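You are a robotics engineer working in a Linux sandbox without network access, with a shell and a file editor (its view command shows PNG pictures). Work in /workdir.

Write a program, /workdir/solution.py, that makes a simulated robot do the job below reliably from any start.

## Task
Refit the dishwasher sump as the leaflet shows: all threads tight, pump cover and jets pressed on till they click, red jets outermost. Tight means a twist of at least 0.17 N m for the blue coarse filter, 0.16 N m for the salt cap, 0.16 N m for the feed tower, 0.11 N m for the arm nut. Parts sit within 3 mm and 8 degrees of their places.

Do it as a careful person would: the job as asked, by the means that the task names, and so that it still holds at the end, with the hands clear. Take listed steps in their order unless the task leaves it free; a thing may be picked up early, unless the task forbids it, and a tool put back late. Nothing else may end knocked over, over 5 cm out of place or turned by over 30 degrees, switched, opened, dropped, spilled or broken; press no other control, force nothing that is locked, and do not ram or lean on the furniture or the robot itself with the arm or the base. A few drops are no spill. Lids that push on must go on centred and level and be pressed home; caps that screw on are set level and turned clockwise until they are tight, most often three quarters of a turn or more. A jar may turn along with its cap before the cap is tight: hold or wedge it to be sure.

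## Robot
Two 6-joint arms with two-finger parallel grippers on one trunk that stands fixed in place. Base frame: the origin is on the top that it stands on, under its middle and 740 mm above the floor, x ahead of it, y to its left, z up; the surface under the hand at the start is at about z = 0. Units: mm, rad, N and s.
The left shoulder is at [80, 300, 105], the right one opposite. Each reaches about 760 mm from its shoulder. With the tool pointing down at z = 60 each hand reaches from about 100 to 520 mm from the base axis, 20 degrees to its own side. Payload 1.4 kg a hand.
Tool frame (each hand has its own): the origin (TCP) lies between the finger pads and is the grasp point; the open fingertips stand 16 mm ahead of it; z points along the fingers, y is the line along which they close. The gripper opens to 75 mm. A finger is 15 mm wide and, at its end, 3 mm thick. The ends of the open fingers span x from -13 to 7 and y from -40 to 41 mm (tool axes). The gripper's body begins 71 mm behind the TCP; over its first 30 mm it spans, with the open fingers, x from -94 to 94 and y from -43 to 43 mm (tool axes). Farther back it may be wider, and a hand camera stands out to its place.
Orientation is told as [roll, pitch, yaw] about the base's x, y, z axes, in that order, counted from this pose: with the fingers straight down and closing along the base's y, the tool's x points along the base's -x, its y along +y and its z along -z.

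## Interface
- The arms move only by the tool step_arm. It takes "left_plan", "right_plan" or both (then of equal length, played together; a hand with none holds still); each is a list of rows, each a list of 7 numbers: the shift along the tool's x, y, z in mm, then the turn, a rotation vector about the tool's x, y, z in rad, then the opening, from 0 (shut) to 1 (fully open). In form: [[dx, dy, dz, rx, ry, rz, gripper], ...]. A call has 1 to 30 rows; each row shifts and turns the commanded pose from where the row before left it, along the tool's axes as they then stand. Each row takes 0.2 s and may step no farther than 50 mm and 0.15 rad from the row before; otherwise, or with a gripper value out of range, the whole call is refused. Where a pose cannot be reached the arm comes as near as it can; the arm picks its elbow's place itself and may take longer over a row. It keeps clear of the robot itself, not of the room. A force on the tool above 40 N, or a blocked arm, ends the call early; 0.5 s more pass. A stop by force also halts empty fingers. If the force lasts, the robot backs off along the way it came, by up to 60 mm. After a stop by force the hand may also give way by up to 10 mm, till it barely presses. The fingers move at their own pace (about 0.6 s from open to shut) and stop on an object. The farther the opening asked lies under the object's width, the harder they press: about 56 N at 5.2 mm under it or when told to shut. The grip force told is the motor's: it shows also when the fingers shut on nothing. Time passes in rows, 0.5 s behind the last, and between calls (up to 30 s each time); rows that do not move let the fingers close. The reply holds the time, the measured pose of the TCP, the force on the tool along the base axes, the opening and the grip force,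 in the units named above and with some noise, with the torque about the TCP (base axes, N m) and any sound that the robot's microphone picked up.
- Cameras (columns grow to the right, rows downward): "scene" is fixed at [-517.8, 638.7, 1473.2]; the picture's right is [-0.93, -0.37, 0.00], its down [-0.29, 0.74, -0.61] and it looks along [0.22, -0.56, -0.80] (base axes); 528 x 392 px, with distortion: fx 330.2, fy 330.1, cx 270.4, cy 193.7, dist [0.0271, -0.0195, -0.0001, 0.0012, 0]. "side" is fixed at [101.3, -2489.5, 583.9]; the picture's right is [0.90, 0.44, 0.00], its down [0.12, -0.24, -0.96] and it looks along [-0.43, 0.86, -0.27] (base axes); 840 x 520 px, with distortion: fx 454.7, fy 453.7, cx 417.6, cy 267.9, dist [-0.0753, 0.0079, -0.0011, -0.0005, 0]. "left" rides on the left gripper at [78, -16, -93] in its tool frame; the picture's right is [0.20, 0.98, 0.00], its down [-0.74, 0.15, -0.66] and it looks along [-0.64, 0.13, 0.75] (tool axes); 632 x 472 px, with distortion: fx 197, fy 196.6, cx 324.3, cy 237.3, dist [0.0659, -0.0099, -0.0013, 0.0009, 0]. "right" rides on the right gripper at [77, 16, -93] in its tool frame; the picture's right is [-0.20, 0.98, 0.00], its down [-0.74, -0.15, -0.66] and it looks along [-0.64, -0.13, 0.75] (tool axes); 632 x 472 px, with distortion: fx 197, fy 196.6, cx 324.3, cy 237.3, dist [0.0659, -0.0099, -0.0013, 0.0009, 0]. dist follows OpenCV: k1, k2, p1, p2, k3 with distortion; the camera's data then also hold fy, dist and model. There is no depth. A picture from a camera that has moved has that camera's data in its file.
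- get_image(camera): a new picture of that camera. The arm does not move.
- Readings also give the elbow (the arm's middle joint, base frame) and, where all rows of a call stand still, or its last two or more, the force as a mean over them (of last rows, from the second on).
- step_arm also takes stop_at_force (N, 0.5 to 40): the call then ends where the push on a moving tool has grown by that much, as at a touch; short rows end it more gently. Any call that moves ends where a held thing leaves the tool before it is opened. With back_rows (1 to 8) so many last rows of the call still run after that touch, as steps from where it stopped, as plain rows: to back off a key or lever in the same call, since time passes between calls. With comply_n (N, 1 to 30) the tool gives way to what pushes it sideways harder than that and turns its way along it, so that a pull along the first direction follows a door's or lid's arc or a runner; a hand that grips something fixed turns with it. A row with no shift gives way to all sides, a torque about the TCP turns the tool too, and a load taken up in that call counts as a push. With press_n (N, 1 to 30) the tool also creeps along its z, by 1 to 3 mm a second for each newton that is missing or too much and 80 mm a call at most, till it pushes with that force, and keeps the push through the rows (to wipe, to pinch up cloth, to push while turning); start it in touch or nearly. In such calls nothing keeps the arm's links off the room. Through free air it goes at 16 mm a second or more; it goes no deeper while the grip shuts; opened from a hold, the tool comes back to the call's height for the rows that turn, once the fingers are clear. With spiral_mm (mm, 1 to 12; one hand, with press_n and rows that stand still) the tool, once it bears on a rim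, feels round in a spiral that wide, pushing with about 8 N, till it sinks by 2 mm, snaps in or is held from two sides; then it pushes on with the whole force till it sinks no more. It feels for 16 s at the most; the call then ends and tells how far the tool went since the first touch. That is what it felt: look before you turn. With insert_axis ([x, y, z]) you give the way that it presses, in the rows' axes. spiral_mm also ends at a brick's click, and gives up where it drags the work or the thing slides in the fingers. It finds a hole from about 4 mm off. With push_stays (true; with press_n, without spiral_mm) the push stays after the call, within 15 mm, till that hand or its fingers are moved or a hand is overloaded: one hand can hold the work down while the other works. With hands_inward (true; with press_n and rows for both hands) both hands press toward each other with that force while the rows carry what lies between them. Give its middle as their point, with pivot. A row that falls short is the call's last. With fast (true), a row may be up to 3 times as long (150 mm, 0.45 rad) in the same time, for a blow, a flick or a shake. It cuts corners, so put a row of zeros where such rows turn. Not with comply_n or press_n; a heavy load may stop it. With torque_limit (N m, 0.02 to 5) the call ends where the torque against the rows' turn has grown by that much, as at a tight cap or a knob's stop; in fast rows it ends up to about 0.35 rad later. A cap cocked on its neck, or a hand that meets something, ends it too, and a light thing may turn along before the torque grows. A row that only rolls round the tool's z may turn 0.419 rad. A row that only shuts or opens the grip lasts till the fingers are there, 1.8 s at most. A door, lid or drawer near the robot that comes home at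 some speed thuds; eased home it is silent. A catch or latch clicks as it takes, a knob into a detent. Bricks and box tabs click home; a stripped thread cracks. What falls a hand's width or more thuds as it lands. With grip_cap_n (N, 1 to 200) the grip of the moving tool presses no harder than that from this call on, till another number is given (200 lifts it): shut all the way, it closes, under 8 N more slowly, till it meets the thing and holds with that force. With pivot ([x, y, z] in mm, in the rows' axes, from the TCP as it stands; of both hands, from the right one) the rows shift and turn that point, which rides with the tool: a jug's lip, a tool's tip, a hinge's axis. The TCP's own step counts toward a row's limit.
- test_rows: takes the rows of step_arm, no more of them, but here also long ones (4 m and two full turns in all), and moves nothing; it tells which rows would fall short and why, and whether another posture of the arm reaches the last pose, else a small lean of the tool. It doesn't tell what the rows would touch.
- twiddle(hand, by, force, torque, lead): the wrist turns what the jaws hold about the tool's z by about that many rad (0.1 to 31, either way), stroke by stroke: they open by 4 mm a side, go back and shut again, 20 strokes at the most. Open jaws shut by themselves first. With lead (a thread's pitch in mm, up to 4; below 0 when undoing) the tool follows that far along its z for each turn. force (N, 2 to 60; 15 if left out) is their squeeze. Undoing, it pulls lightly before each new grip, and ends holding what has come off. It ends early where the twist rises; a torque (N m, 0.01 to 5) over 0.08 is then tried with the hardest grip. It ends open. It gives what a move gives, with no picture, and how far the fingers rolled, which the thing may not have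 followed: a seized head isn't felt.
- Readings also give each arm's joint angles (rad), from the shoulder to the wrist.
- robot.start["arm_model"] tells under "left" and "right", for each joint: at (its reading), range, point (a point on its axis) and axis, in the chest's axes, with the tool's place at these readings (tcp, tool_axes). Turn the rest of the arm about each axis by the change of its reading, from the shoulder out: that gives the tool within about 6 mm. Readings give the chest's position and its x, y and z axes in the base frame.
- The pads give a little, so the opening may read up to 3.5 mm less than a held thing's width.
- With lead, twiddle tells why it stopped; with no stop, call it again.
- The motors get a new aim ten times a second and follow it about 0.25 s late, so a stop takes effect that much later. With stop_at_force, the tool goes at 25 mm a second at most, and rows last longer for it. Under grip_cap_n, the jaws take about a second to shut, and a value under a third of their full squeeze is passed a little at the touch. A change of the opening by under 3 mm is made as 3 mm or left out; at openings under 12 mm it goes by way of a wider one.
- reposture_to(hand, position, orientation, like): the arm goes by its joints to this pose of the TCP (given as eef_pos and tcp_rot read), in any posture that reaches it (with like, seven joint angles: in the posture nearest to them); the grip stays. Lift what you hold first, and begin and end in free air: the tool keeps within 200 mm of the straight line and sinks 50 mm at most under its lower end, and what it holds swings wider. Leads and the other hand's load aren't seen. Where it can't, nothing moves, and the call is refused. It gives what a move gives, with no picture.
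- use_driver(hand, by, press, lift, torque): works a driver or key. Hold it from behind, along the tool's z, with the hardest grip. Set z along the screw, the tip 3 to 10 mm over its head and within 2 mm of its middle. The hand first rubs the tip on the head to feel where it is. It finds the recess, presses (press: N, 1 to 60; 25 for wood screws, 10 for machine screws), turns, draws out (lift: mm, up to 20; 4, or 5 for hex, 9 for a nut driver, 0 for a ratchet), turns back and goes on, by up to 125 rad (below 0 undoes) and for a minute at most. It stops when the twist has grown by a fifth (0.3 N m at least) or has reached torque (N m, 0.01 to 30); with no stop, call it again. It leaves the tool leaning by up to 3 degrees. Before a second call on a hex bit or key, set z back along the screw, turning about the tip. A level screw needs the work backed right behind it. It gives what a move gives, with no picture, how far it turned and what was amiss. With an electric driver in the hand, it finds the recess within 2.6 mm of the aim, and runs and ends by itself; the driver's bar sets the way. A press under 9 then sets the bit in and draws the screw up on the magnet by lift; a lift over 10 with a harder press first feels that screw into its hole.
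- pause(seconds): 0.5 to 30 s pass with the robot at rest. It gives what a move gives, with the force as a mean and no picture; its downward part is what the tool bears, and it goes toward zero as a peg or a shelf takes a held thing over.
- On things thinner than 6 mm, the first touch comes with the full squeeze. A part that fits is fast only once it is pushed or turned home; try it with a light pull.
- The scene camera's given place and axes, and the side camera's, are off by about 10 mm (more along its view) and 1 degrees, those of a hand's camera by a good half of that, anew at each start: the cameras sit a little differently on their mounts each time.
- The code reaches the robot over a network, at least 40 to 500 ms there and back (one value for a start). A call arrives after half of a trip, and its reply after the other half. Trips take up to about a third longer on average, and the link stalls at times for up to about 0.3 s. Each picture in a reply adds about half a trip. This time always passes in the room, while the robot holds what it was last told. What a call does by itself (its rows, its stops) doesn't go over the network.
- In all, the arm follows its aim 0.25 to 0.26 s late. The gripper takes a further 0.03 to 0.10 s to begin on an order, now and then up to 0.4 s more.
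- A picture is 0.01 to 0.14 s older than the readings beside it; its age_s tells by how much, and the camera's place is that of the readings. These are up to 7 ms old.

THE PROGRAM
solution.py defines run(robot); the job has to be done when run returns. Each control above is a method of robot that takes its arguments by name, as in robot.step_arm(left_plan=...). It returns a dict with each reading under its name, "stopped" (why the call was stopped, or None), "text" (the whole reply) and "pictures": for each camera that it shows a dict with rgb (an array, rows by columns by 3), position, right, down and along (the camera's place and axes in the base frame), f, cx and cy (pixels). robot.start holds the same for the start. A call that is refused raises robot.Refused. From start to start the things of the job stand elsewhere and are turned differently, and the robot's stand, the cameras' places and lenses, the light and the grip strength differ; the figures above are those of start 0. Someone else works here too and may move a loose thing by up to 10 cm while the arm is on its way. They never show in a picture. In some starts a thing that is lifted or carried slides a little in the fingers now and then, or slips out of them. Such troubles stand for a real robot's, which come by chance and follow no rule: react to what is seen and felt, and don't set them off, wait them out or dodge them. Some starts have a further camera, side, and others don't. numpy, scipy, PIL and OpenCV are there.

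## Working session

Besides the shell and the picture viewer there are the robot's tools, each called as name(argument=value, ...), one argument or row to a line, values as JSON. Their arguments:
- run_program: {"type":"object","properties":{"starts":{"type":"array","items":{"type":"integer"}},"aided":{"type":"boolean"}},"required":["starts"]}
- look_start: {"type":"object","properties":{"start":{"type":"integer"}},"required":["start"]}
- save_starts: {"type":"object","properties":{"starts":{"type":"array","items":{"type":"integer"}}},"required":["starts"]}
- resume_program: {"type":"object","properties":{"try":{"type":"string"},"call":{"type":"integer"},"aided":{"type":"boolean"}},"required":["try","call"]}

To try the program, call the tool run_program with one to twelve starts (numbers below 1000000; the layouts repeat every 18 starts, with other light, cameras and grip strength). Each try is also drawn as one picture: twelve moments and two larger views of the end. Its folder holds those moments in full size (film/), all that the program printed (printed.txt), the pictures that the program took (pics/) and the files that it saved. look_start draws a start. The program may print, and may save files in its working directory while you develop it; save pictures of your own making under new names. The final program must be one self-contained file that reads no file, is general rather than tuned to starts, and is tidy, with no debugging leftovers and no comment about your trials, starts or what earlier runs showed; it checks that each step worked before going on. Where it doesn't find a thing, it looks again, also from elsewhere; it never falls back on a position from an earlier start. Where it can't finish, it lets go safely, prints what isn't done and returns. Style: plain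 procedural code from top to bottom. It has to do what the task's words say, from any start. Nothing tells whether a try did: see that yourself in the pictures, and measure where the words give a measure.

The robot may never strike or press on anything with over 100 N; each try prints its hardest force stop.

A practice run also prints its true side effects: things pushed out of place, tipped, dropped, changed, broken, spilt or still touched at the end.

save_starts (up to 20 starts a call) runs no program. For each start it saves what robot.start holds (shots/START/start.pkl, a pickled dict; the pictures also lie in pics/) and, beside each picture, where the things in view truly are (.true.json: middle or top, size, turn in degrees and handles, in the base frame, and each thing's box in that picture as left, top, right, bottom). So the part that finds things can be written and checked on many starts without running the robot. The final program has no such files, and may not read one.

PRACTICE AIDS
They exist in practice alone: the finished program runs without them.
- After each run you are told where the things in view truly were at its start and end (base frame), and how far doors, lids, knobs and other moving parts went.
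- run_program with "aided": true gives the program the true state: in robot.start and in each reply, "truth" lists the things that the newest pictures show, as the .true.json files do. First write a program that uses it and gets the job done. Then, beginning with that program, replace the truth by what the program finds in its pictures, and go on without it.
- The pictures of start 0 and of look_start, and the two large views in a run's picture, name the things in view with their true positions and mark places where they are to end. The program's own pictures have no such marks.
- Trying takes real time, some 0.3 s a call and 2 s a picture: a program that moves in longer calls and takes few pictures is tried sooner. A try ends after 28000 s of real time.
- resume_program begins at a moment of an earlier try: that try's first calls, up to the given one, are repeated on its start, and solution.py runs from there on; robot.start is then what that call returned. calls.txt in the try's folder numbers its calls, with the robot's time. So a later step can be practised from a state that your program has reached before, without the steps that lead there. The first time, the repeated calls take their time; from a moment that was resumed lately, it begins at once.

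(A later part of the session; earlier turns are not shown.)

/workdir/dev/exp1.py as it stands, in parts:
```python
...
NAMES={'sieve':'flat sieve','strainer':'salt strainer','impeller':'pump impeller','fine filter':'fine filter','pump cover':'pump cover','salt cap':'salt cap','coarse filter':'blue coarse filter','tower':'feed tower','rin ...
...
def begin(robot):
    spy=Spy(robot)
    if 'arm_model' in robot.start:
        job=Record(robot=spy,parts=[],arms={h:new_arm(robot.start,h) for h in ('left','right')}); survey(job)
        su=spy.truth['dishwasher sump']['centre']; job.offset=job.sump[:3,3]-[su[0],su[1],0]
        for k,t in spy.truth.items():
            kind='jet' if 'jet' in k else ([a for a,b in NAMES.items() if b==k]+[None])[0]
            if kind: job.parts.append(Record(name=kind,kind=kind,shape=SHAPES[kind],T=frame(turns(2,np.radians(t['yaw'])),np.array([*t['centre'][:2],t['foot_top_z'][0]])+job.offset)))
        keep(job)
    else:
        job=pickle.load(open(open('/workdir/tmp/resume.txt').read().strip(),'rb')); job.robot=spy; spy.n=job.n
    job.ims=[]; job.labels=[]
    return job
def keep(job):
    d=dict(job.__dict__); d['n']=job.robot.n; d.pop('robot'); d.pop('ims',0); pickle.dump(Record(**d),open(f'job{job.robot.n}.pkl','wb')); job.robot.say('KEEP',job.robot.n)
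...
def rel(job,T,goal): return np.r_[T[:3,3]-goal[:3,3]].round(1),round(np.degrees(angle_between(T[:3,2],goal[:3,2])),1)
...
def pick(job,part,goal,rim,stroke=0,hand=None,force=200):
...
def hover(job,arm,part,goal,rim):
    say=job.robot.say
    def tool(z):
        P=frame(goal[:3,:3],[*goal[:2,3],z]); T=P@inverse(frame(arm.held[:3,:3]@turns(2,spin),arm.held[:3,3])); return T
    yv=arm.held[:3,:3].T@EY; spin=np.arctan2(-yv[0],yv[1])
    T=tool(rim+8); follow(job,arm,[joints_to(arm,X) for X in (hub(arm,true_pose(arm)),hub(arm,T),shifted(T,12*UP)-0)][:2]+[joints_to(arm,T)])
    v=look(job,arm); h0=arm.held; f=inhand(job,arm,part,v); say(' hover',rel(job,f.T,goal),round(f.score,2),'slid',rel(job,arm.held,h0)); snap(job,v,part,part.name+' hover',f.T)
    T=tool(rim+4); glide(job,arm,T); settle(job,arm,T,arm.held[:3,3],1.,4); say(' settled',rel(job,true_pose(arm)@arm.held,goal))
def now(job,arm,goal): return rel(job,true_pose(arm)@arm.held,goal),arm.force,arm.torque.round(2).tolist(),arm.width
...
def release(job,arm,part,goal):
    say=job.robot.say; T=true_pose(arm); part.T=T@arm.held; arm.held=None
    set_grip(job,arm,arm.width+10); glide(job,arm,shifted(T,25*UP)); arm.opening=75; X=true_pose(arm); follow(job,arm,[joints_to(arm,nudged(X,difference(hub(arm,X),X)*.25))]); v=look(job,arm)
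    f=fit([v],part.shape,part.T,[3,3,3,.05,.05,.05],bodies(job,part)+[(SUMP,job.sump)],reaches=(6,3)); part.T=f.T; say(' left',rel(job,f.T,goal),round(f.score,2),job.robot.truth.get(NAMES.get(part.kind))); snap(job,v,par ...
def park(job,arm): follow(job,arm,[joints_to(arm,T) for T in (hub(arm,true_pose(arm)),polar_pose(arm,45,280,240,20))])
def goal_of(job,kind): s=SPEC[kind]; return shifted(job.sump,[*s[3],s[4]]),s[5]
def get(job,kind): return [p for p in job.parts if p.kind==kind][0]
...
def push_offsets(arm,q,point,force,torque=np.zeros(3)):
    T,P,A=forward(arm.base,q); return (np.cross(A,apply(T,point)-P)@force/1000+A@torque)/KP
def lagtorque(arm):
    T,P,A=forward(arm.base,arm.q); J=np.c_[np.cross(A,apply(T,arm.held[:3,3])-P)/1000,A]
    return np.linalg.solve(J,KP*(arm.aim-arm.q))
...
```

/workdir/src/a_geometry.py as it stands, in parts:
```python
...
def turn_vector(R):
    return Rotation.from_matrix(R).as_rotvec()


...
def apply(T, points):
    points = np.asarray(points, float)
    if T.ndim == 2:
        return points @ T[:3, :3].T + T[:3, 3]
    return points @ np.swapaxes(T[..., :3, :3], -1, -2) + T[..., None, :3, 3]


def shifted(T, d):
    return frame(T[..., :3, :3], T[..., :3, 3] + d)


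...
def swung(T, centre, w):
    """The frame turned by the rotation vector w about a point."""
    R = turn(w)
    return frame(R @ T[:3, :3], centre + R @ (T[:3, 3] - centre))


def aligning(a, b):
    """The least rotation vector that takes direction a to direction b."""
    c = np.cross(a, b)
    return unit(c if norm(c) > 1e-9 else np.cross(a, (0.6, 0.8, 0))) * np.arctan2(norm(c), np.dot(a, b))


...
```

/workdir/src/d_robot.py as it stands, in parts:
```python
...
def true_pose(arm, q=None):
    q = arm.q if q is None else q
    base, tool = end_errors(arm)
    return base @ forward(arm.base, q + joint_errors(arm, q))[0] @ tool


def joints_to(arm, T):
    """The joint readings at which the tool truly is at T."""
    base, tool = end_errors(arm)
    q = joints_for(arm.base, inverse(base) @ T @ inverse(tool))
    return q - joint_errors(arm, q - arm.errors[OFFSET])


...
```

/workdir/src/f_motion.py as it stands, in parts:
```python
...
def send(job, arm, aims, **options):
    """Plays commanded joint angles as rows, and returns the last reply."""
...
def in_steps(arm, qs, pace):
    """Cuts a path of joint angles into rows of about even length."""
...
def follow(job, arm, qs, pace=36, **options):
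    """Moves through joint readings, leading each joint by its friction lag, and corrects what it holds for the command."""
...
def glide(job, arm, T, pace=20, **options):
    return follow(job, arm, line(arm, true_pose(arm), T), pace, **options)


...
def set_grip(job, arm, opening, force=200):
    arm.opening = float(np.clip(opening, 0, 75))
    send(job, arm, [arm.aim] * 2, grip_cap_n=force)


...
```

```bash
cd /workdir/runs/009_start8; cut -c1-250 log.txt | sed 's/np.float64//g; s/array//g'
```

```text
KEEP 24
salt cap pitch 15 [0.3, 0.27]
 look (([-1.7, -2.9,  2.8]), (0.6)) 0.68
 at [-0.8  0.7 -0.2] [-0.5  0.  -0.1]
 width 50.4 52 [-1.1  0.   0.2]
 held (([ 0.9,  0.8, -0.8]), (0.6)) 0.68 y 0.2 0.003 F [ 1.  -0.1 -1.2]
 hover (([ 0.6,  0.4, 34.7]), (0.4)) 0.69 slid (([ 0.3,  0.2, -0.3]), (0.3))
 settled (([ 0.8, -0.1, 28.9]), (0.1))
KEEP 36
  ! 37 t 287.7 the right tool went since the first touch: [0.7, 0.0, 0.7]
 spiral (([ 3.5, -0.7, 15.5]), (3.2)) [0.4 0.4 8.3] [-0.07, 0.21, 0.04] 50.4
 relaxed (([ 3.5, -0.7, 15.5]), (3.2)) [-0.2  0.8  8.1] [-0.08, 0.22, 0.03] 50.4
KEEP 38
   20 a -20 -18.7 [ 1.4 -4.6 13.6] F [-2.1 -3.1 11.7] tz 0.08 lag -0.78 50.4
   40 a -40 -38.9 [-3.3 -1.9 13.2] F [-4.5 -1.7 11.6] tz 0.03 lag -0.66 50.4
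 regrip 51.2 [-0.6  0.9  0.7]
   60 a 20 20.7 [-0.6 -0.9 -7.4] F [ 2.2 -0.7  9.7] tz 0.10 lag -0.18 51.0
   80 a 0 0.8 [-0.3 -0.7 -8. ] F [ 1.6 -0.6 11.7] tz 0.10 lag -0.19 51.0
   100 a -20 -19.1 [ 0.1 -0.6 -8.1] F [-1.1 -0.9 10.6] tz 0.06 lag -0.37 51.0
   120 a -40 -39.3 [ 0.3 -0.4 -8.7] F [-2.3 -2.2 10.4] tz 0.09 lag -0.49 50.8
 regrip 50.2 [-4.2 -3.1  5.2]
   140 a 20 25.6 [-11.8 -11.4  -8.9] F [ 2.  -1.5 13.6] tz 0.87 lag -1.02 50.0
   160 a 0 4.8 [-15.   -7.2  -9.1] F [ 0.4 -0.3 12.5] tz 0.61 lag -0.76 50.0
   180 a -20 -15.0 [-15.6  -1.8  -8.9] F [-2.2 -1.5 11.8] tz 0.52 lag -0.95 50.0
   200 a -40 -35.2 [-14.6   3.2  -9.3] F [-1.5 -1.6 11.6] tz 0.45 lag -0.88 50.0
 regrip 50.8 [-2.7 -0.3  5.5]
   220 a 20 21.6 [ 4.3  2.8 -8.7] F [ 2.1  0.  10.6] tz 0.35 lag -0.34 50.8
   240 a 0 1.6 [ 5.4  1.4 -8.7] F [ 1.7  0.9 11.9] tz 0.30 lag -0.33 50.8
   260 a -20 -16.7 [ 6.4  0.3 -9.1] F [-2.7 -2.5  9.2] tz 0.56 lag -0.80 50.8
   280 a -40 -36.5 [ 6.1 -1.7 -9.1] F [-0.8 -2.   9.9] tz 0.64 lag -1.03 50.8
 regrip 50.6 [-2.8 -2.1  5.1]
   300 a 20 22.1 [-1.6 -1.6 -9. ] F [ 3.4 -0.7 12.3] tz 0.51 lag -0.45 50.6
   320 a 0 2.9 [-1.6 -1.1 -9.3] F [-0.8 -1.2 11.6] tz 0.54 lag -0.51 50.6
   340 a -20 -16.9 [-1.1 -0.1 -9. ] F [-2.4 -3.1 10.1] tz 0.55 lag -0.71 50.6
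   360 a -40 -36.7 [-1.2  0.4 -9.2] F [-2.9 -2.3  9.3] tz 0.50 lag -0.79 50.6
 regrip 50.2 [-4.2 -1.4  5.3]
   380 a 20 22.6 [-2.9 -3.5 -8.8] F [ 2.5 -1.8 13.5] tz 0.52 lag -0.55 50.2
   400 a 0 3.4 [-3.7 -2.1 -9.2] F [-1.3 -1.7 11.2] tz 0.65 lag -0.59 50.2
   420 a -20 -15.7 [-3.6 -0.5 -9. ] F [-3.5 -3.4 10.8] tz 0.72 lag -0.83 50.2
   440 a -40 -35.6 [-3.2  0.7 -9.2] F [-1.6 -2.  10.9] tz 0.73 lag -0.93 50.2
 regrip 50.4 [-5.5 -0.2  6.3]
   460 a 20 21.2 [ 5.6  3.9 -8.6] F [ 2.6 -1.1 11.8] tz 0.46 lag -0.28 50.4
   480 a 0 1.7 [ 7.   1.8 -8.9] F [ 2.6 -0.5 11. ] tz 0.51 lag -0.33 50.4
   500 a -20 -16.9 [ 7.9 -0.1 -9. ] F [-1.4 -3.2  8.7] tz 0.63 lag -0.85 50.4
   520 a -40 -37.6 [ 7.6 -2.5 -8.9] F [-2.1 -3.5  7.6] tz 0.51 lag -0.73 50.2
 regrip 50.4 [-3.5  0.2  6.5]
   540 a 20 20.4 [ 5.8  3.4 -8.5] F [ 2.3  0.6 11.5] tz 0.19 lag -0.07 50.4
   560 a 0 0.9 [ 7.2  1.9 -8.7] F [ 1.  -0.6 10.1] tz 0.29 lag -0.19 50.4
   580 a -20 -18.7 [ 7.7 -0.4 -8.8] F [-2.2 -4.2  8.6] tz 0.32 lag -0.41 50.4
   600 a -40 -37.9 [ 7.  -2.9 -8.9] F [-2.2 -2.5  8.8] tz 0.57 lag -0.74 50.4
 regrip 50.8 [-2.3 -0.4  6.3]
 left (([-1.4, -1.3, -9.2]), (2.5)) 0.28 {'name': 'salt cap', 'centre': [436.0, -140.0, 56.0], 'size': [52.0, 52.0, 31.0], 'yaw': 36.0, 'tilt': 0, 'foot_top_z': [41.0, 72.0]}
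```

```bash
cd /workdir/runs; grep -n -B1 spiral 008_start8/calls.txt 009_start8/calls.txt | cut -c1-200 | head -30; head -5 009_start8/calls.txt | cut -c1-200; sed -n 152,158p 009_start8/calls.txt | cut -c1-200
```

```text
1 1.4 s step_arm
2 1.4 s get_image
3 3.5 s step_arm
4 3.5 s get_image
5 5.2 s step_arm
152 267.8 s step_arm
153 268.6 s step_arm
154 269.3 s step_arm
155 287.7 s step_arm
156 288.5 s step_arm
157 290.1 s step_arm
158 291.5 s step_arm
```

```bash
cd /workdir/dev; cat >> exp1.py <<'E'
def aimfor(arm,T,q0,force):
    q=joints_to(arm,T); return q+FRICTION_LAG*np.tanh((q-q0)/.005)+push_offsets(arm,q,arm.held[:3,3],force)
def truth(job,arm,part):
    job.robot.get_image(camera=arm.name); t=job.robot.truth.get(NAMES.get(part.kind),{}); s=job.robot.truth['dishwasher sump']; return [t.get(k) for k in('centre','yaw','tilt','foot_top_z')],s['centre'][:2],s['yaw']
def lower(job,arm,part,goal,seatz):
    say=job.robot.say
    T=true_pose(arm); P=T@arm.held; T=swung(T,P[:3,3],aligning(P[:3,2],UP)); T=shifted(T,(goal[:3,3]-P[:3,3])*(1,1,0))
    def at(z): return shifted(T,UP*(z-P[2,3]))
    z=lambda:(true_pose(arm)@arm.held)[2,3]
    for k in range(6):
        r=glide(job,arm,at(seatz-6),5,stop_at_force=4); say('  down',*now(job,arm,goal))
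        if z()<seatz+2: break
        z0=z()
        for rad in (3,5,7):
            qs=[arm.q]; aims=[]
            for a in np.linspace(0,2*np.pi,9):
                X=shifted(at(z0),rad*np.array([np.cos(a),np.sin(a),0])); aims.append(joints_to(arm,X)+push_offsets(arm,arm.q,arm.held[:3,3],-5*UP))
            aims.append(joints_to(arm,at(z0))+push_offsets(arm,arm.q,arm.held[:3,3],-5*UP))
            send(job,arm,np.array(aims)); say('  wiggle',rad,*now(job,arm,goal))
            if z()<z0-1.8: break
        else: break
def strokes(job,arm,part,goal,n,half=40,step=10,down=4,force=200,stop=None):
    say=job.robot.say; c=goal[:3,3]
    T0=true_pose(arm); T0=swung(T0,apply(T0,arm.held[:3,3]),aligning((T0@arm.held)[:3,2],UP)); T0=shifted(T0,(c-apply(T0,arm.held[:3,3]))*(1,1,0)); a0=0; total=0; w=arm.width
    say('  truth',*truth(job,arm,part))
    for k in range(n):
        for a in np.arange(a0-step,-half-1,-step):
            z=(true_pose(arm)@arm.held)[2,3]; T0=shifted(T0,UP*(z-(T0@arm.held)[2,3]))
            aim=aimfor(arm,swung(T0,c,UP*np.radians(a)),joints_to(arm,swung(T0,c,UP*np.radians(a+step))),-down*UP)
            r=send(job,arm,in_steps(arm,[arm.aim,aim],36)[1:]); total+=step
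            d=np.degrees(turn_vector(true_pose(arm)[:3,:3]@T0[:3,:3].T)[2])
            tz=arm.torque[2]+np.cross(true_pose(arm)[:3,3]-c,arm.force)[2]/1000
            say('  ',total,'a',a,round(d,1),*rel(job,true_pose(arm)@arm.held,goal),'F',arm.force,'tz %.2f'%tz,'lag %.2f'%lagtorque(arm)[5],arm.width)
            if 'crack' in r['text'] or (stop and tz>stop): say('  truth',*truth(job,arm,part)); return
        say('  truth',*truth(job,arm,part))
        send(job,arm,[joints_to(arm,swung(T0,c,UP*np.radians(-half)))])
        set_grip(job,arm,w+10)
        follow(job,arm,[joints_to(arm,swung(T0,c,UP*np.radians(a))) for a in np.arange(-half+10,half+1,10)]); a0=half
        set_grip(job,arm,0,force); say(' regrip',arm.width,arm.force)
E
echo /workdir/runs/009_start8/job36.pkl > /workdir/tmp/resume.txt
cat > ../solution.py <<'E'
import sys; sys.path.insert(0,'/workdir/dev')
from exp1 import *
def run(robot):
    job=begin(robot); say=job.robot.say
    kind='salt cap'; part=get(job,kind); goal,rim=goal_of(job,kind); arm=job.arms['right']
    lower(job,arm,part,goal,45)
    strokes(job,arm,part,goal,10,step=20)
    release(job,arm,part,goal)
E
```

```text
(no output)
```

resume_program(
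  try="009_start8",
  call=154,
  aided=true,
)

```text
start 8: the program crashed; ended at 296 s after 24 calls; force stops 0; side effects: none; picture: runs/010_start8/film.png
truly, at the start (base frame, mm): pump impeller middle [154.0, 20.0, 14.0], turned 127.0 degrees; flat sieve middle [433.0, 195.0, 19.0], turned -90.0 degrees; fine filter middle [473.0, 318.0, 32.0], turned 30.0 degrees; salt strainer middle [373.0, -219.0, 24.0], turned 87.0 degrees; yellow bearing ring middle [253.0, 195.0, 26.0], turned -90.0 degrees; spray arm middle [166.0, -316.0, 13.0], turned -99.0 degrees; pump cover middle [248.0, -25.0, 28.0], turned 87.0 degrees; blue coarse filter middle [343.0, 351.0, 37.0], turned 170.0 degrees; salt cap middle [326.0, -355.0, 27.0], turned 180.0 degrees; feed tower middle [333.0, 215.0, 63.0], turned -90.0 degrees; arm nut middle [194.0, 211.0, 10.0], turned -159.0 degrees; red jet middle [428.0, -210.0, 20.0], turned 145.0 degrees; green jet middle [485.0, -388.0, 20.0], turned 116.0 degrees; red jet middle [483.0, -324.0, 20.0], turned 36.0 degrees; dishwasher sump middle [400.0, -40.0, 32.0], turned -90.0 degrees; beige work board middle [358.0, -40.0, 11.0], turned -90.0 degrees
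truly, at the end (base frame, mm): flat sieve middle [383.0, 43.0, 43.0], turned -131.0 degrees; fine filter middle [383.0, 42.0, 56.0], turned -11.0 degrees; salt strainer middle [437.0, -140.0, 48.0], turned 91.0 degrees; yellow bearing ring middle [253.0, 195.0, 26.0], turned -90.0 degrees; spray arm middle [166.0, -316.0, 13.0], turned -99.0 degrees; pump cover middle [349.0, -92.0, 52.0], turned 72.0 degrees; blue coarse filter middle [343.0, 351.0, 37.0], turned 170.0 degrees; salt cap middle [358.0, -287.0, 37.0], turned 0.0 degrees; feed tower middle [333.0, 215.0, 63.0], turned -90.0 degrees; arm nut middle [194.0, 211.0, 10.0], turned -159.0 degrees; green jet middle [485.0, -388.0, 20.0], turned 116.0 degrees; red jet middle [483.0, -324.0, 20.0], turned 36.0 degrees; red tea towel middle [366.0, -631.0, 25.0], its own corners [[510.0, -647.0, 1.0], [363.0, -567.0, 3.0], [269.0, -710.0, 1.0], [381.0, -702.0, 1.0]], 21% lying open
Traceback (most recent call last):
  File "solution.py", line 6, in run
    lower(job,arm,part,goal,45)
    ~~~~~^^^^^^^^^^^^^^^^^^^^^^
  File "/workdir/dev/exp1.py", line 107, in lower
    T=true_pose(arm); P=T@arm.held; T=swung(T,P[:3,3],aligning(P[:3,2],UP)); T=shifted(T,(goal[:3,3]-P[:3,3])*(1,1,0))
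                        ~^~~~~~~~~
ValueError: matmul: Input operand 1 does not have enough dimensions (has 0, gufunc core with signature (n?,k),(k,m?)->(n?,m?) requires 1)
```

```bash
cd /workdir/runs/010_start8; cut -c1-200 log.txt | sed 's/np.float64//g; s/array//g'
```

```text
KEEP 24
```

```bash
cd /workdir/dev; sed -i "s/if 'arm_model' in robot.start:/if robot.start['t']==0:/; s/job.robot=spy; spy.n=job.n/job.robot=spy; spy.n=int(open('\/workdir\/tmp\/resume.txt').read().split()[1])/; s/open('\/workdir\/tmp\/resume.txt').read().strip()/open('\/workdir\/tmp\/resume.txt').read().split()[0]/" exp1.py; echo /workdir/runs/009_start8/job36.pkl 154 > /workdir/tmp/resume.txt
```

```text
(no output)
```

resume_program(
  try="009_start8",
  call=154,
  aided=true,
)

```text
start 8: the program ran to its end; ended at 398 s after 94 calls; force stops 0; side effects: none; picture: runs/011_start8/film.png
truly, at the start (base frame, mm): pump impeller middle [154.0, 20.0, 14.0], turned 127.0 degrees; flat sieve middle [433.0, 195.0, 19.0], turned -90.0 degrees; fine filter middle [473.0, 318.0, 32.0], turned 30.0 degrees; salt strainer middle [373.0, -219.0, 24.0], turned 87.0 degrees; yellow bearing ring middle [253.0, 195.0, 26.0], turned -90.0 degrees; spray arm middle [166.0, -316.0, 13.0], turned -99.0 degrees; pump cover middle [248.0, -25.0, 28.0], turned 87.0 degrees; blue coarse filter middle [343.0, 351.0, 37.0], turned 170.0 degrees; salt cap middle [326.0, -355.0, 27.0], turned 180.0 degrees; feed tower middle [333.0, 215.0, 63.0], turned -90.0 degrees; arm nut middle [194.0, 211.0, 10.0], turned -159.0 degrees; red jet middle [428.0, -210.0, 20.0], turned 145.0 degrees; green jet middle [485.0, -388.0, 20.0], turned 116.0 degrees; red jet middle [483.0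, -324.0, 20.0], turned 36.0 degrees; dishwasher sump middle [400.0, -40.0, 32.0], turned -90.0 degrees; beige work board middle [358.0, -40.0, 11.0], turned -90.0 degrees
truly, at the end (base frame, mm): flat sieve middle [383.0, 42.0, 43.0], turned -131.0 degrees; fine filter middle [382.0, 42.0, 56.0], turned -11.0 degrees; yellow bearing ring middle [253.0, 195.0, 26.0], turned -90.0 degrees; spray arm middle [166.0, -316.0, 13.0], turned -99.0 degrees; pump cover middle [348.0, -92.0, 52.0], turned 71.0 degrees; blue coarse filter middle [343.0, 351.0, 37.0], turned 170.0 degrees; salt cap middle [436.0, -140.0, 53.0], turned 178.0 degrees; feed tower middle [333.0, 215.0, 63.0], turned -90.0 degrees; arm nut middle [194.0, 211.0, 10.0], turned -159.0 degrees; red jet middle [428.0, -210.0, 20.0], turned 145.0 degrees; dishwasher sump middle [400.0, -40.0, 32.0], turned -90.0 degrees; beige work board middle [358.0, -40.0, 11.0], turned -90.0 degrees; sump leaflet middle [628.0, -85.0, 133.0], turned -90.0 degrees; trap bend stand middle [331.0, -280.0, -229.0], turned -90.0 degrees; teal work board middle [276.0, -280.0, -272.0], turned -90.0 degrees
```

```bash
cd /workdir/runs/011_start8; cut -c1-200 log.txt | sed 's/np.float64//g; s/array//g'
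```

```text
  ! 155 t 271.5 stopped in row 5 (right hand): the force on the tool changed by as much as was asked; the commanded pose now lies on the row's line, as far along as the tool got
  down (([-1.3, -0.6,  9.5]), (0.2)) [-0.3 -1.1  0. ] [0.13, 0.07, -0.02] 50.4
  truth [[436.0, -140.0, 60.0], -150.0, 0, [44.0, 75.0]] [401.0, -40.0] -90.0
   20 a -20 -19.7 [-1.4 -0.1  8.8] 0.7 F [-2.5 -1.4  2.3] tz 0.06 lag -0.10 50.4
   40 a -40 -39.8 [-1.   0.2  8.8] 0.6 F [-4.5 -4.7  2.4] tz 0.03 lag -0.11 50.4
  truth [[436.0, -140.0, 59.0], 170.0, 0, [44.0, 75.0]] [401.0, -40.0] -90.0
 regrip 50.8 [-4.  -0.9 -0.1]
   60 a 20 21.3 [0.9 0.8 9.4] 0.3 F [ 2.7 -0.2  4.7] tz 0.05 lag -0.29 50.8
   80 a 0 1.3 [1.5 0.3 9.1] 0.4 F [0.8 0.4 3.4] tz 0.05 lag -0.21 50.8
   100 a -20 -18.5 [ 2.5 -0.5  8.9] 0.4 F [-2.1 -0.9  2.8] tz 0.08 lag -0.39 50.8
   120 a -40 -38.5 [ 2.2 -0.8  8.6] 0.7 F [-2.1 -1.   3.2] tz 0.09 lag -0.45 50.8
  truth [[436.0, -140.0, 59.0], 92.0, 0, [43.0, 74.0]] [400.0, -40.0] -90.0
 regrip 50.4 [-2.8 -0.4 -0.7]
   140 a 20 21.1 [0.8 0.7 8.6] 0.1 F [1.7 1.3 3.1] tz 0.05 lag -0.30 50.4
   160 a 0 1.1 [1.5 0.4 8.4] 0.3 F [ 0.  -0.7  4.2] tz 0.08 lag -0.20 50.4
   180 a -20 -18.7 [2.2 0.1 8.3] 0.5 F [ 0.1 -1.7  3.6] tz 0.07 lag -0.43 50.4
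   200 a -40 -38.6 [ 2.2 -0.9  8. ] 0.4 F [-3. -2.  3.] tz 0.07 lag -0.49 50.4
  truth [[436.0, -140.0, 58.0], 13.0, 0, [42.0, 74.0]] [400.0, -40.0] -90.0
 regrip 50.8 [-2.7 -0.7 -0.2]
   220 a 20 21.3 [1.3 1.6 8.1] 0.0 F [0.2 1.  2. ] tz 0.06 lag -0.34 50.8
   240 a 0 1.2 [2.2 1.1 7.9] 0.5 F [-0.3 -1.3  3.2] tz 0.12 lag -0.18 50.8
   260 a -20 -18.8 [3.1 0.2 7.9] 0.7 F [-0.4 -0.7  4.2] tz 0.06 lag -0.42 50.8
   280 a -40 -38.7 [ 2.9 -0.6  7.7] 0.4 F [-0.8 -1.4  4.2] tz 0.09 lag -0.39 50.8
  truth [[436.0, -140.0, 57.0], -67.0, 0, [42.0, 73.0]] [400.0, -40.0] -90.0
 regrip 50.4 [-2.6  0.  -1.1]
   300 a 20 21.2 [1.  1.3 7.4] 0.2 F [0.7 0.  3.4] tz 0.09 lag -0.30 50.4
   320 a 0 0.9 [1.8 0.7 7.3] 0.4 F [ 2.7 -0.8  5.9] tz 0.08 lag -0.13 50.4
   340 a -20 -19.1 [2.7 0.1 7.2] 0.5 F [-0.1 -0.4  4.7] tz 0.05 lag -0.32 50.4
   360 a -40 -39.1 [ 2.5 -0.8  6.9] 0.6 F [-0.4 -0.9  4. ] tz 0.06 lag -0.41 50.4
  truth [[436.0, -140.0, 57.0], -146.0, 0, [41.0, 72.0]] [400.0, -40.0] -90.0
 regrip 50.8 [-1.6 -0.2  0.6]
   380 a 20 21.0 [0.2 0.4 7.2] 0.1 F [2.6 0.8 6.3] tz 0.08 lag -0.26 50.8
   400 a 0 1.1 [0.8 0.  7.1] 0.1 F [2.5 0.7 4.8] tz 0.08 lag -0.20 50.8
   420 a -20 -19.2 [ 1.3 -0.1  6.9] 0.3 F [-1.4 -2.4  2.7] tz 0.08 lag -0.33 50.8
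   440 a -40 -38.9 [ 1.4 -0.7  6.7] 0.3 F [-2.  -1.1  2.7] tz 0.06 lag -0.50 50.8
  truth [[436.0, -140.0, 56.0], 135.0, 0, [40.0, 72.0]] [400.0, -40.0] -90.0
 regrip 50.6 [-0.4  0.2  0.3]
   460 a 20 21.3 [1.2 1.2 6.8] 0.0 F [2.6 1.3 5.6] tz 0.08 lag -0.34 50.6
   480 a 0 0.7 [1.9 0.8 6.6] 0.3 F [ 0.7 -0.3  2.9] tz 0.05 lag -0.11 50.6
   500 a -20 -19.1 [2.7 0.  6.3] 0.4 F [-2.4 -1.2  2.2] tz 0.04 lag -0.30 50.6
   520 a -40 -39.0 [ 2.7 -1.1  6. ] 0.4 F [-2.3 -3.5  3.5] tz 0.06 lag -0.40 50.6
  truth [[436.0, -140.0, 55.0], 56.0, 0, [40.0, 71.0]] [400.0, -40.0] -90.0
 regrip 50.6 [-1.9  0.9  0.2]
   540 a 20 21.2 [0.2 0.2 6.8] 0.3 F [3.7 0.6 4.3] tz 0.07 lag -0.28 50.6
   560 a 0 1.0 [0.4 0.5 6.3] 0.2 F [-0.4 -1.2  4.2] tz 0.05 lag -0.19 50.6
   580 a -20 -19.0 [1.2 0.2 6.3] 0.5 F [-2.1 -1.3  2.8] tz 0.08 lag -0.42 50.6
   600 a -40 -39.1 [ 1.2 -0.4  6.2] 0.3 F [ 0.3 -0.6  5. ] tz 0.07 lag -0.37 50.6
  truth [[436.0, -140.0, 55.0], -24.0, 0, [39.0, 70.0]] [400.0, -40.0] -90.0
 regrip 50.6 [-0.5 -1.1 -0.2]
   620 a 20 20.8 [0.6 1.  5.8] 0.2 F [3.3 0.5 5.4] tz 0.02 lag -0.21 50.6
   640 a 0 0.9 [1.2 0.4 5.6] 0.2 F [2.9 0.7 4.4] tz 0.08 lag -0.12 50.6
   660 a -20 -19.1 [2.1 0.1 5.2] 0.3 F [-3.4 -2.7  2.8] tz 0.05 lag -0.29 50.6
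   680 a -40 -39.2 [ 2.  -0.8  5.1] 0.5 F [-0.3 -0.9  3.1] tz 0.03 lag -0.34 50.6
  truth [[436.0, -140.0, 54.0], -103.0, 0, [38.0, 70.0]] [400.0, -40.0] -90.0
 regrip 50.6 [-2.  -1.  -0.3]
   700 a 20 21.0 [0.6 1.1 5.8] 0.3 F [1.8 0.2 6.5] tz 0.08 lag -0.22 50.6
   720 a 0 0.8 [1.4 0.6 5.5] 0.5 F [2.2 0.9 6.1] tz 0.05 lag -0.12 50.6
   740 a -20 -19.0 [ 2.2 -0.2  5.4] 0.7 F [-0.9 -1.1  4.9] tz 0.08 lag -0.35 50.6
   760 a -40 -38.8 [ 2.1 -1.2  5.3] 0.7 F [ 1.2 -0.1  5.4] tz 0.05 lag -0.43 50.6
  truth [[436.0, -140.0, 53.0], 178.0, 0, [38.0, 69.0]] [400.0, -40.0] -90.0
 regrip 50.6 [-2.3  0.2  0. ]
 left (([-1.3, -2. ,  4.3]), (0.6)) 0.66 {'name': 'salt cap', 'centre': [436.0, -140.0, 53.0], 'size': [52.0, 52.0, 31.0], 'yaw': 178.0, 'tilt': 0, 'foot_top_z': [38.0, 69.0]}
```

```bash
cd /workdir/dev; cat >> exp1.py <<'E'
def strokes(job,arm,part,goal,n,half=40,down=4,force=200,stop=None,after=12):
    say=job.robot.say; c=goal[:3,3]
    T0=true_pose(arm); T0=swung(T0,apply(T0,arm.held[:3,3]),aligning((T0@arm.held)[:3,2],UP)); T0=shifted(T0,(c-apply(T0,arm.held[:3,3]))*(1,1,0)); a=0; total=0; w=arm.width
    say('  truth',*truth(job,arm,part)); step=20; fine=0
    for k in range(n):
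        tzs=[]
        while a-step>=-half:
            a-=step
            z=(true_pose(arm)@arm.held)[2,3]; T0=shifted(T0,UP*(z-(T0@arm.held)[2,3]))
            aim=aimfor(arm,swung(T0,c,UP*np.radians(a)),joints_to(arm,swung(T0,c,UP*np.radians(a+10))),-down*UP)
            r=send(job,arm,in_steps(arm,[arm.aim,aim],36)[1:]); total+=step
            d=np.degrees(turn_vector(true_pose(arm)[:3,:3]@T0[:3,:3].T)[2])
            tz=arm.torque[2]+np.cross(true_pose(arm)[:3,3]-c,arm.force)[2]/1000; tzs.append(round(float(tz),2))
            if tz>.17 or fine:
                step=4; fine+=1
                say('  ',total,'a',a,round(d,1),*rel(job,true_pose(arm)@arm.held,goal),'F',arm.force,'tz %.2f'%tz,arm.width,truth(job,arm,part)[0][1])
            if 'crack' in r['text'] or (stop and tz>stop) or fine>after: say('  truth',*truth(job,arm,part)); send(job,arm,[arm.q]); return
        say('  ',total,tzs,*rel(job,true_pose(arm)@arm.held,goal),*truth(job,arm,part)[0][1:])
        send(job,arm,[joints_to(arm,swung(T0,c,UP*np.radians(a)))])
        set_grip(job,arm,w+10)
        follow(job,arm,[joints_to(arm,swung(T0,c,UP*np.radians(b))) for b in np.arange(a+10,half+1,10)]); a=half
        set_grip(job,arm,0,force)
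E
cat > ../solution.py <<'E'
import sys; sys.path.insert(0,'/workdir/dev')
from exp1 import *
def run(robot):
    job=begin(robot); say=job.robot.say
    kind='salt cap'; part=get(job,kind); goal,rim=goal_of(job,kind); arm=job.arms['right']
    lower(job,arm,part,goal,45)
    strokes(job,arm,part,goal,20,after=14)
    release(job,arm,part,goal); park(job,arm); keep(job)
    for kind,seat in (('coarse filter',46),('tower',45)):
        part=get(job,kind); goal,rim=goal_of(job,kind)
        arm,goal=pick(job,part,goal,rim,stroke=4); hover(job,arm,part,goal,rim)
        lower(job,arm,part,goal,seat)
        strokes(job,arm,part,goal,20,stop=.45)
        release(job,arm,part,goal); keep(job)
E
```

```text
(no output)
```

resume_program(
  try="009_start8",
  call=154,
  aided=true,
)

```text
start 8: the program ran to its end; ended at 748 s after 386 calls; force stops 0; side effects: none; picture: runs/012_start8/film.png
truly, at the start (base frame, mm): pump impeller middle [154.0, 20.0, 14.0], turned 127.0 degrees; flat sieve middle [433.0, 195.0, 19.0], turned -90.0 degrees; fine filter middle [473.0, 318.0, 32.0], turned 30.0 degrees; salt strainer middle [373.0, -219.0, 24.0], turned 87.0 degrees; yellow bearing ring middle [253.0, 195.0, 26.0], turned -90.0 degrees; spray arm middle [166.0, -316.0, 13.0], turned -99.0 degrees; pump cover middle [248.0, -25.0, 28.0], turned 87.0 degrees; blue coarse filter middle [343.0, 351.0, 37.0], turned 170.0 degrees; salt cap middle [326.0, -355.0, 27.0], turned 180.0 degrees; feed tower middle [333.0, 215.0, 63.0], turned -90.0 degrees; arm nut middle [194.0, 211.0, 10.0], turned -159.0 degrees; red jet middle [428.0, -210.0, 20.0], turned 145.0 degrees; green jet middle [485.0, -388.0, 20.0], turned 116.0 degrees; red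 jet middle [483.0, -324.0, 20.0], turned 36.0 degrees; dishwasher sump middle [400.0, -40.0, 32.0], turned -90.0 degrees; beige work board middle [358.0, -40.0, 11.0], turned -90.0 degrees
truly, at the end (base frame, mm): flat sieve middle [382.0, 43.0, 43.0], turned -131.0 degrees; fine filter middle [382.0, 42.0, 56.0], turned -29.0 degrees; yellow bearing ring middle [253.0, 195.0, 26.0], turned -90.0 degrees; spray arm middle [166.0, -316.0, 13.0], turned -99.0 degrees; pump cover middle [347.0, -91.0, 52.0], turned 71.0 degrees; blue coarse filter middle [382.0, 42.0, 63.0], turned 100.0 degrees; salt cap middle [434.0, -140.0, 51.0], turned -150.0 degrees; feed tower middle [422.0, -40.0, 87.0], turned -110.0 degrees; arm nut middle [194.0, 211.0, 10.0], turned -159.0 degrees; red jet middle [428.0, -210.0, 20.0], turned 145.0 degrees; green jet middle [485.0, -388.0, 20.0], turned 116.0 degrees; red jet middle [483.0, -324.0, 20.0], turned 36.0 degrees; dishwasher sump middle [400.0, -40.0, 32.0], turned -91.0 degrees; beige work board middle [358.0, -40.0, 11.0], turned -90.0 degrees; sump leaflet middle [628.0, -85.0, 133.0], turned -90.0 degrees; red tea towel middle [366.0, -631.0, 25.0], its own corners [[510.0, -647.0, 1.0], [363.0, -567.0, 3.0], [269.0, -710.0, 1.0], [381.0, -702.0, 1.0]], 21% lying open
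```

```bash
cd /workdir/runs/012_start8; cut -c1-170 log.txt | sed 's/np.float64//g; s/array//g'
```

```text
  ! 155 t 271.6 stopped in row 5 (right hand): the force on the tool changed by as much as was asked; the commanded pose now lies on the row's line, as far along as the t
  down (([-1.2, -0.9,  9.4]), (0.3)) [1.  0.2 1.2] [0.0, 0.08, 0.0] 50.4
  truth [[436.0, -140.0, 60.0], -150.0, 0, [44.0, 75.0]] [401.0, -40.0] -90.0
   40 [0.07, 0.07] [-1.1  0.5  8.7] 0.6 170.0 0 [44.0, 75.0]
   120 [0.06, 0.05, 0.08, 0.07] [ 3.3 -1.4  8.6] 0.9 91.0 0 [43.0, 74.0]
   200 [0.03, 0.07, 0.04, 0.01] [ 1.5 -0.7  7.4] 0.6 12.0 0 [42.0, 74.0]
   280 [0.06, 0.06, 0.12, 0.05] [ 1.7 -0.7  6.1] 0.6 -66.0 0 [42.0, 73.0]
   360 [0.08, 0.1, 0.06, 0.08] [ 1.6 -0.8  4. ] 0.5 -146.0 0 [41.0, 72.0]
   440 [0.1, 0.08, 0.1, 0.06] [ 1.7 -1.2  4. ] 0.6 135.0 0 [40.0, 72.0]
   520 [0.06, 0.03, 0.06, 0.05] [ 2.7 -1.5  3.1] 0.7 56.0 0 [40.0, 71.0]
   600 [0.07, 0.07, 0.1, 0.11] [ 1.1 -0.8  2.6] 0.3 -24.0 0 [39.0, 70.0]
   680 [0.08, 0.06, 0.05, 0.06] [ 1.1 -1.   2. ] 0.2 -102.0 0 [38.0, 70.0]
   760 [0.06, 0.09, 0.08, 0.06] [ 2.1 -1.2  1.2] 0.5 177.0 0 [38.0, 69.0]
   840 [0.08, 0.08, 0.05, 0.07] [ 2.8 -1.3  1.3] 0.5 98.0 0 [37.0, 68.0]
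   920 [0.04, 0.11, 0.07, 0.07] [ 3.  -1.7  1.1] 0.7 18.0 0 [36.0, 68.0]
   1000 [0.11, 0.09, 0.1, 0.03] [ 3.3 -1.5  0.5] 0.7 -61.0 0 [36.0, 67.0]
   1080 a -40 -38.0 [ 1.9 -0.9  0.1] 0.6 F [1.4 0.  4.6] tz 0.26 50.4 -139.0
   1080 [0.05, 0.05, 0.1, 0.26] [ 1.9 -0.9  0.1] 0.6 -139.0 0 [35.0, 66.0]
   1084 a 36 38.0 [0.9 0.  0.2] 0.1 F [3.2 1.3 5.3] tz 0.30 50.8 -141.0
   1088 a 32 34.3 [0.6 1.3 0.5] 0.3 F [3.9 0.5 5.2] tz 0.34 50.8 -145.0
   1092 a 28 30.2 [1.  0.6 0.3] 0.5 F [2.2 0.1 5.1] tz 0.33 50.8 -149.0
   1096 a 24 28.4 [0.9 0.8 0.2] 0.4 F [ 2.8 -0.5  4.4] tz 0.71 50.8 -150.0
   1100 a 20 23.9 [1.4 0.8 0.1] 0.6 F [1.8 0.  3.9] tz 0.49 50.4 -150.0
   1104 a 16 22.1 [ 2.   1.5 -0. ] 0.7 F [ 5.1 -0.3  5.9] tz 1.06 50.4 -150.0
   1108 a 12 20.1 [3.2 1.  0.2] 0.9 F [ 4.3 -0.6  5.4] tz 1.36 50.2 -150.0
   1112 a 8 17.7 [ 2.9  1.6 -0.1] 1.1 F [ 2.9 -3.2  3.5] tz 1.59 50.4 -150.0
   1116 a 4 12.2 [ 5.   2.2 -0.3] 1.5 F [ 4.8 -2.6  3.3] tz 1.13 50.8 -150.0
   1120 a 0 4.7 [ 9.   2.9 -0.2] 2.1 F [ 2.6 -0.9  1.2] tz 0.63 50.2 -150.0
   1124 a -4 1.6 [10.6  2.2 -0.2] 2.4 F [ 0.6 -2.   3. ] tz 0.80 50.0 -150.0
   1128 a -8 -1.9 [12.4  2.8  0.5] 2.7 F [ 3.5 -0.9  0.8] tz 0.94 50.0 -150.0
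   1132 a -12 -10.2 [16.   1.7  0.4] 3.3 F [3.8 1.1 0.4] tz 0.24 47.7 -150.0
   1136 a -16 -12.8 [17.1  1.6  0.7] 3.4 F [ 2.9 -1.3  0. ] tz 0.46 47.0 -150.0
  truth [[434.0, -141.0, 51.0], -150.0, 0, [35.0, 66.0]] [400.0, -40.0] -91.0
 left (([18. , -2.5, -0.1]), (3.8)) 0.31 {'name': 'salt cap', 'centre': [434.0, -141.0, 51.0], 'size': [52.0, 52.0, 31.0], 'yaw': -150.0, 'tilt': 0, 'foot_
KEEP 316
coarse filter pitch 20 [0.3, 0.27]
 look (([-0.7,  2.7,  1.2]), (0.4)) 0.58
 at [-1.3 -0.9 -0.1] [-1.8 -0.8 -1.9]
 width 48.5 49.6 [-1.7 -0.2  0.2]
 held (([-1.5, -0.1,  0. ]), (1.2)) 0.57 y 0.5 -0.011 F [-0.5  0.3 -1.7]
 hover (([ 2.4,  0.5, 47.4]), (2.0)) 0.5 slid (([-0. , -0.2, -0. ]), (1.5))
 settled (([ 0.8, -0.1, 44.8]), (0.3))
  ! 328 t 480.7 stopped in row 5 (left hand): the force on the tool changed by as much as was asked; the commanded pose now lies on the row's line, as far along as the to
  down (([-0.4,  0.9, 28.9]), (0.6)) [ 0.3 -0.7 -0.7] [0.01, -0.04, -0.02] 48.5
  wiggle 3 (([-0.6, -0.9, 20.1]), (0.6)) [ 1.6 -0.7 -0.2] [-0.01, 0.0, -0.03] 48.5
  ! 330 t 484.9 stopped in row 4 (left hand): the force on the tool changed by as much as was asked; the commanded pose now lies on the row's line, as far along as the to
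  down (([ 0.2, -1.3,  8.6]), (0.5)) [-0.6 -1.3 -0.9] [0.0, -0.03, 0.03] 48.5
  truth [[383.0, 42.0, 72.0], 120.0, 3, [45.0, 100.0]] [400.0, -40.0] -91.0
   40 [0.02, 0.14] [-1.5 -1.   4.3] 0.8 81.0 0 [42.0, 94.0]
   120 [0.09, 0.06, 0.06, 0.13] [-2.4 -1.1  7.6] 1.0 2.0 0 [41.0, 93.0]
   200 [0.05, 0.08, 0.09, 0.09] [-2.1 -2.9  7.2] 1.2 -76.0 0 [40.0, 92.0]
   280 [0.08, 0.09, 0.09, 0.13] [-1.6 -2.1  6.9] 1.1 -156.0 0 [39.0, 91.0]
   360 [0.07, 0.05, 0.06, 0.11] [-1.6 -1.7  5.5] 1.1 125.0 0 [38.0, 90.0]
   380 a 20 22.2 [-0.2 -0.8  5.6] 0.5 F [ 1.  -1.2  4.3] tz 0.30 47.9 107.0
   384 a 16 18.5 [-0.1 -0.6  5.7] 0.6 F [ 3.1 -2.9  5.5] tz 0.38 47.9 103.0
   388 a 12 14.9 [-0.3 -1.2  5.5] 0.7 F [ 1.3 -1.7  6. ] tz 0.51 47.9 100.0
  truth [[382.0, 42.0, 63.0], 100.0, 0, [37.0, 89.0]] [399.0, -40.0] -91.0
 left (([-1.7, -0. ,  1.7]), (0.9)) 0.58 {'name': 'blue coarse filter', 'centre': [382.0, 42.0, 63.0], 'size': [50.0, 50.0, 52.0], 'yaw': 100.0, 'tilt': 0,
KEEP 386
tower pitch 30 [0.3, 0.27]
 look (([-2.2,  0.7,  2.4]), (0.5)) 0.61
 at [-0.9 -0.  -1.1] [-0.3 -0.6  0.3]
 width 31.9 30.4 [-1.2  1.1  0.4]
 held (([ 2.1,  0.3, -0.6]), (1.2)) 0.63 y 0.6 -0.012 F [ 0.2 -0.6 -1.2]
 hover (([-0.5,  1.9, 21.9]), (0.6)) 0.64 slid (([0.2, 0.1, 0.1]), (0.4))
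 settled (([-0.4,  0.7, 16.1]), (0.2))
  ! 398 t 568.2 stopped in row 3 (left hand): the force on the tool changed by as much as was asked; the commanded pose now lies on the row's line, as far along as the to
  down (([ 0. , -0.7,  9.6]), (0.1)) [-0.8  0.  -0.6] [-0.04, 0.07, 0.0] 31.9
  truth [[421.0, -40.0, 96.0], -110.0, 0, [44.0, 148.0]] [399.0, -40.0] -91.0
   40 [0.11, 0.07] [-1.   1.3  7.6] 0.6 -149.0 0 [44.0, 148.0]
   120 [0.03, 0.06, 0.06, 0.07] [-1.1  1.4  6.7] 0.8 133.0 0 [43.0, 147.0]
   200 [0.07, 0.09, 0.05, 0.05] [-0.8  0.7  3.8] 0.5 54.0 0 [42.0, 147.0]
   280 [0.06, 0.04, 0.07, 0.08] [-0.9  1.5  3. ] 0.6 -26.0 0 [42.0, 146.0]
   360 [0.01, 0.06, 0.07, 0.08] [-1.1  0.1  2. ] 1.1 -105.0 0 [41.0, 145.0]
   440 [0.06, 0.04, 0.07, 0.1] [-0.9 -0.5  0.5] 0.7 176.0 0 [40.0, 145.0]
   520 [0.05, 0.07, 0.05, 0.08] [-0.9  0.5 -1.1] 0.8 97.0 0 [40.0, 144.0]
   600 [0.07, 0.06, 0.09, 0.08] [-1.2  0.1 -2. ] 0.8 18.0 0 [39.0, 143.0]
   680 [0.06, 0.08, 0.07, 0.05] [-1.4  0.3 -3.6] 1.0 -61.0 0 [38.0, 143.0]
   760 [0.09, 0.07, 0.08, 0.06] [-1.  -0.4 -5. ] 0.9 -141.0 0 [38.0, 142.0]
   840 [0.08, 0.1, 0.06, 0.1] [-1.2 -0.5 -5.3] 0.8 140.0 0 [37.0, 141.0]
   920 [0.11, 0.03, 0.09, 0.08] [-1.1  0.  -7.5] 0.8 61.0 0 [37.0, 141.0]
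   1000 [0.03, 0.07, 0.03, 0.07] [-1.2  0.4 -9.4] 0.8 -18.0 0 [36.0, 140.0]
   1080 a -40 -38.3 [ -1.6   0.5 -10. ] 0.9 F [ 0.3 -0.6  4.6] tz 0.24 30.9 -96.0
   1080 [0.04, 0.05, 0.08, 0.24] [ -1.6   0.5 -10. ] 0.9 -96.0 0 [35.0, 139.0]
   1084 a 36 37.5 [ 1.3  1.5 -9.3] 0.2 F [ 2.  -5.   5.9] tz 0.30 31.1 -99.0
   1088 a 32 33.8 [ 1.4  1.2 -9.5] 0.2 F [ 1.7 -2.9  5.8] tz 0.31 31.1 -102.0
   1092 a 28 30.3 [ 1.3  1.3 -9.5] 0.3 F [ 2.  -2.6  5.5] tz 0.33 31.1 -106.0
   1096 a 24 26.1 [ 1.1  1.1 -9.5] 0.2 F [ 2.3 -3.4  6. ] tz 0.33 31.1 -110.0
   1100 a 20 24.1 [ 1.6 -0.1 -9.8] 0.9 F [ 0.1 -4.8  4.5] tz 0.80 30.9 -110.0
  truth [[422.0, -40.0, 87.0], -110.0, 0, [35.0, 139.0]] [400.0, -40.0] -91.0
 left (([ 2.2, -0.1, -2.3]), (2.0)) 0.62 {'name': 'feed tower', 'centre': [422.0, -40.0, 87.0], 'size': [36.0, 36.0, 104.0], 'yaw': -110.0, 'tilt': 0, 'foo
KEEP 540
```

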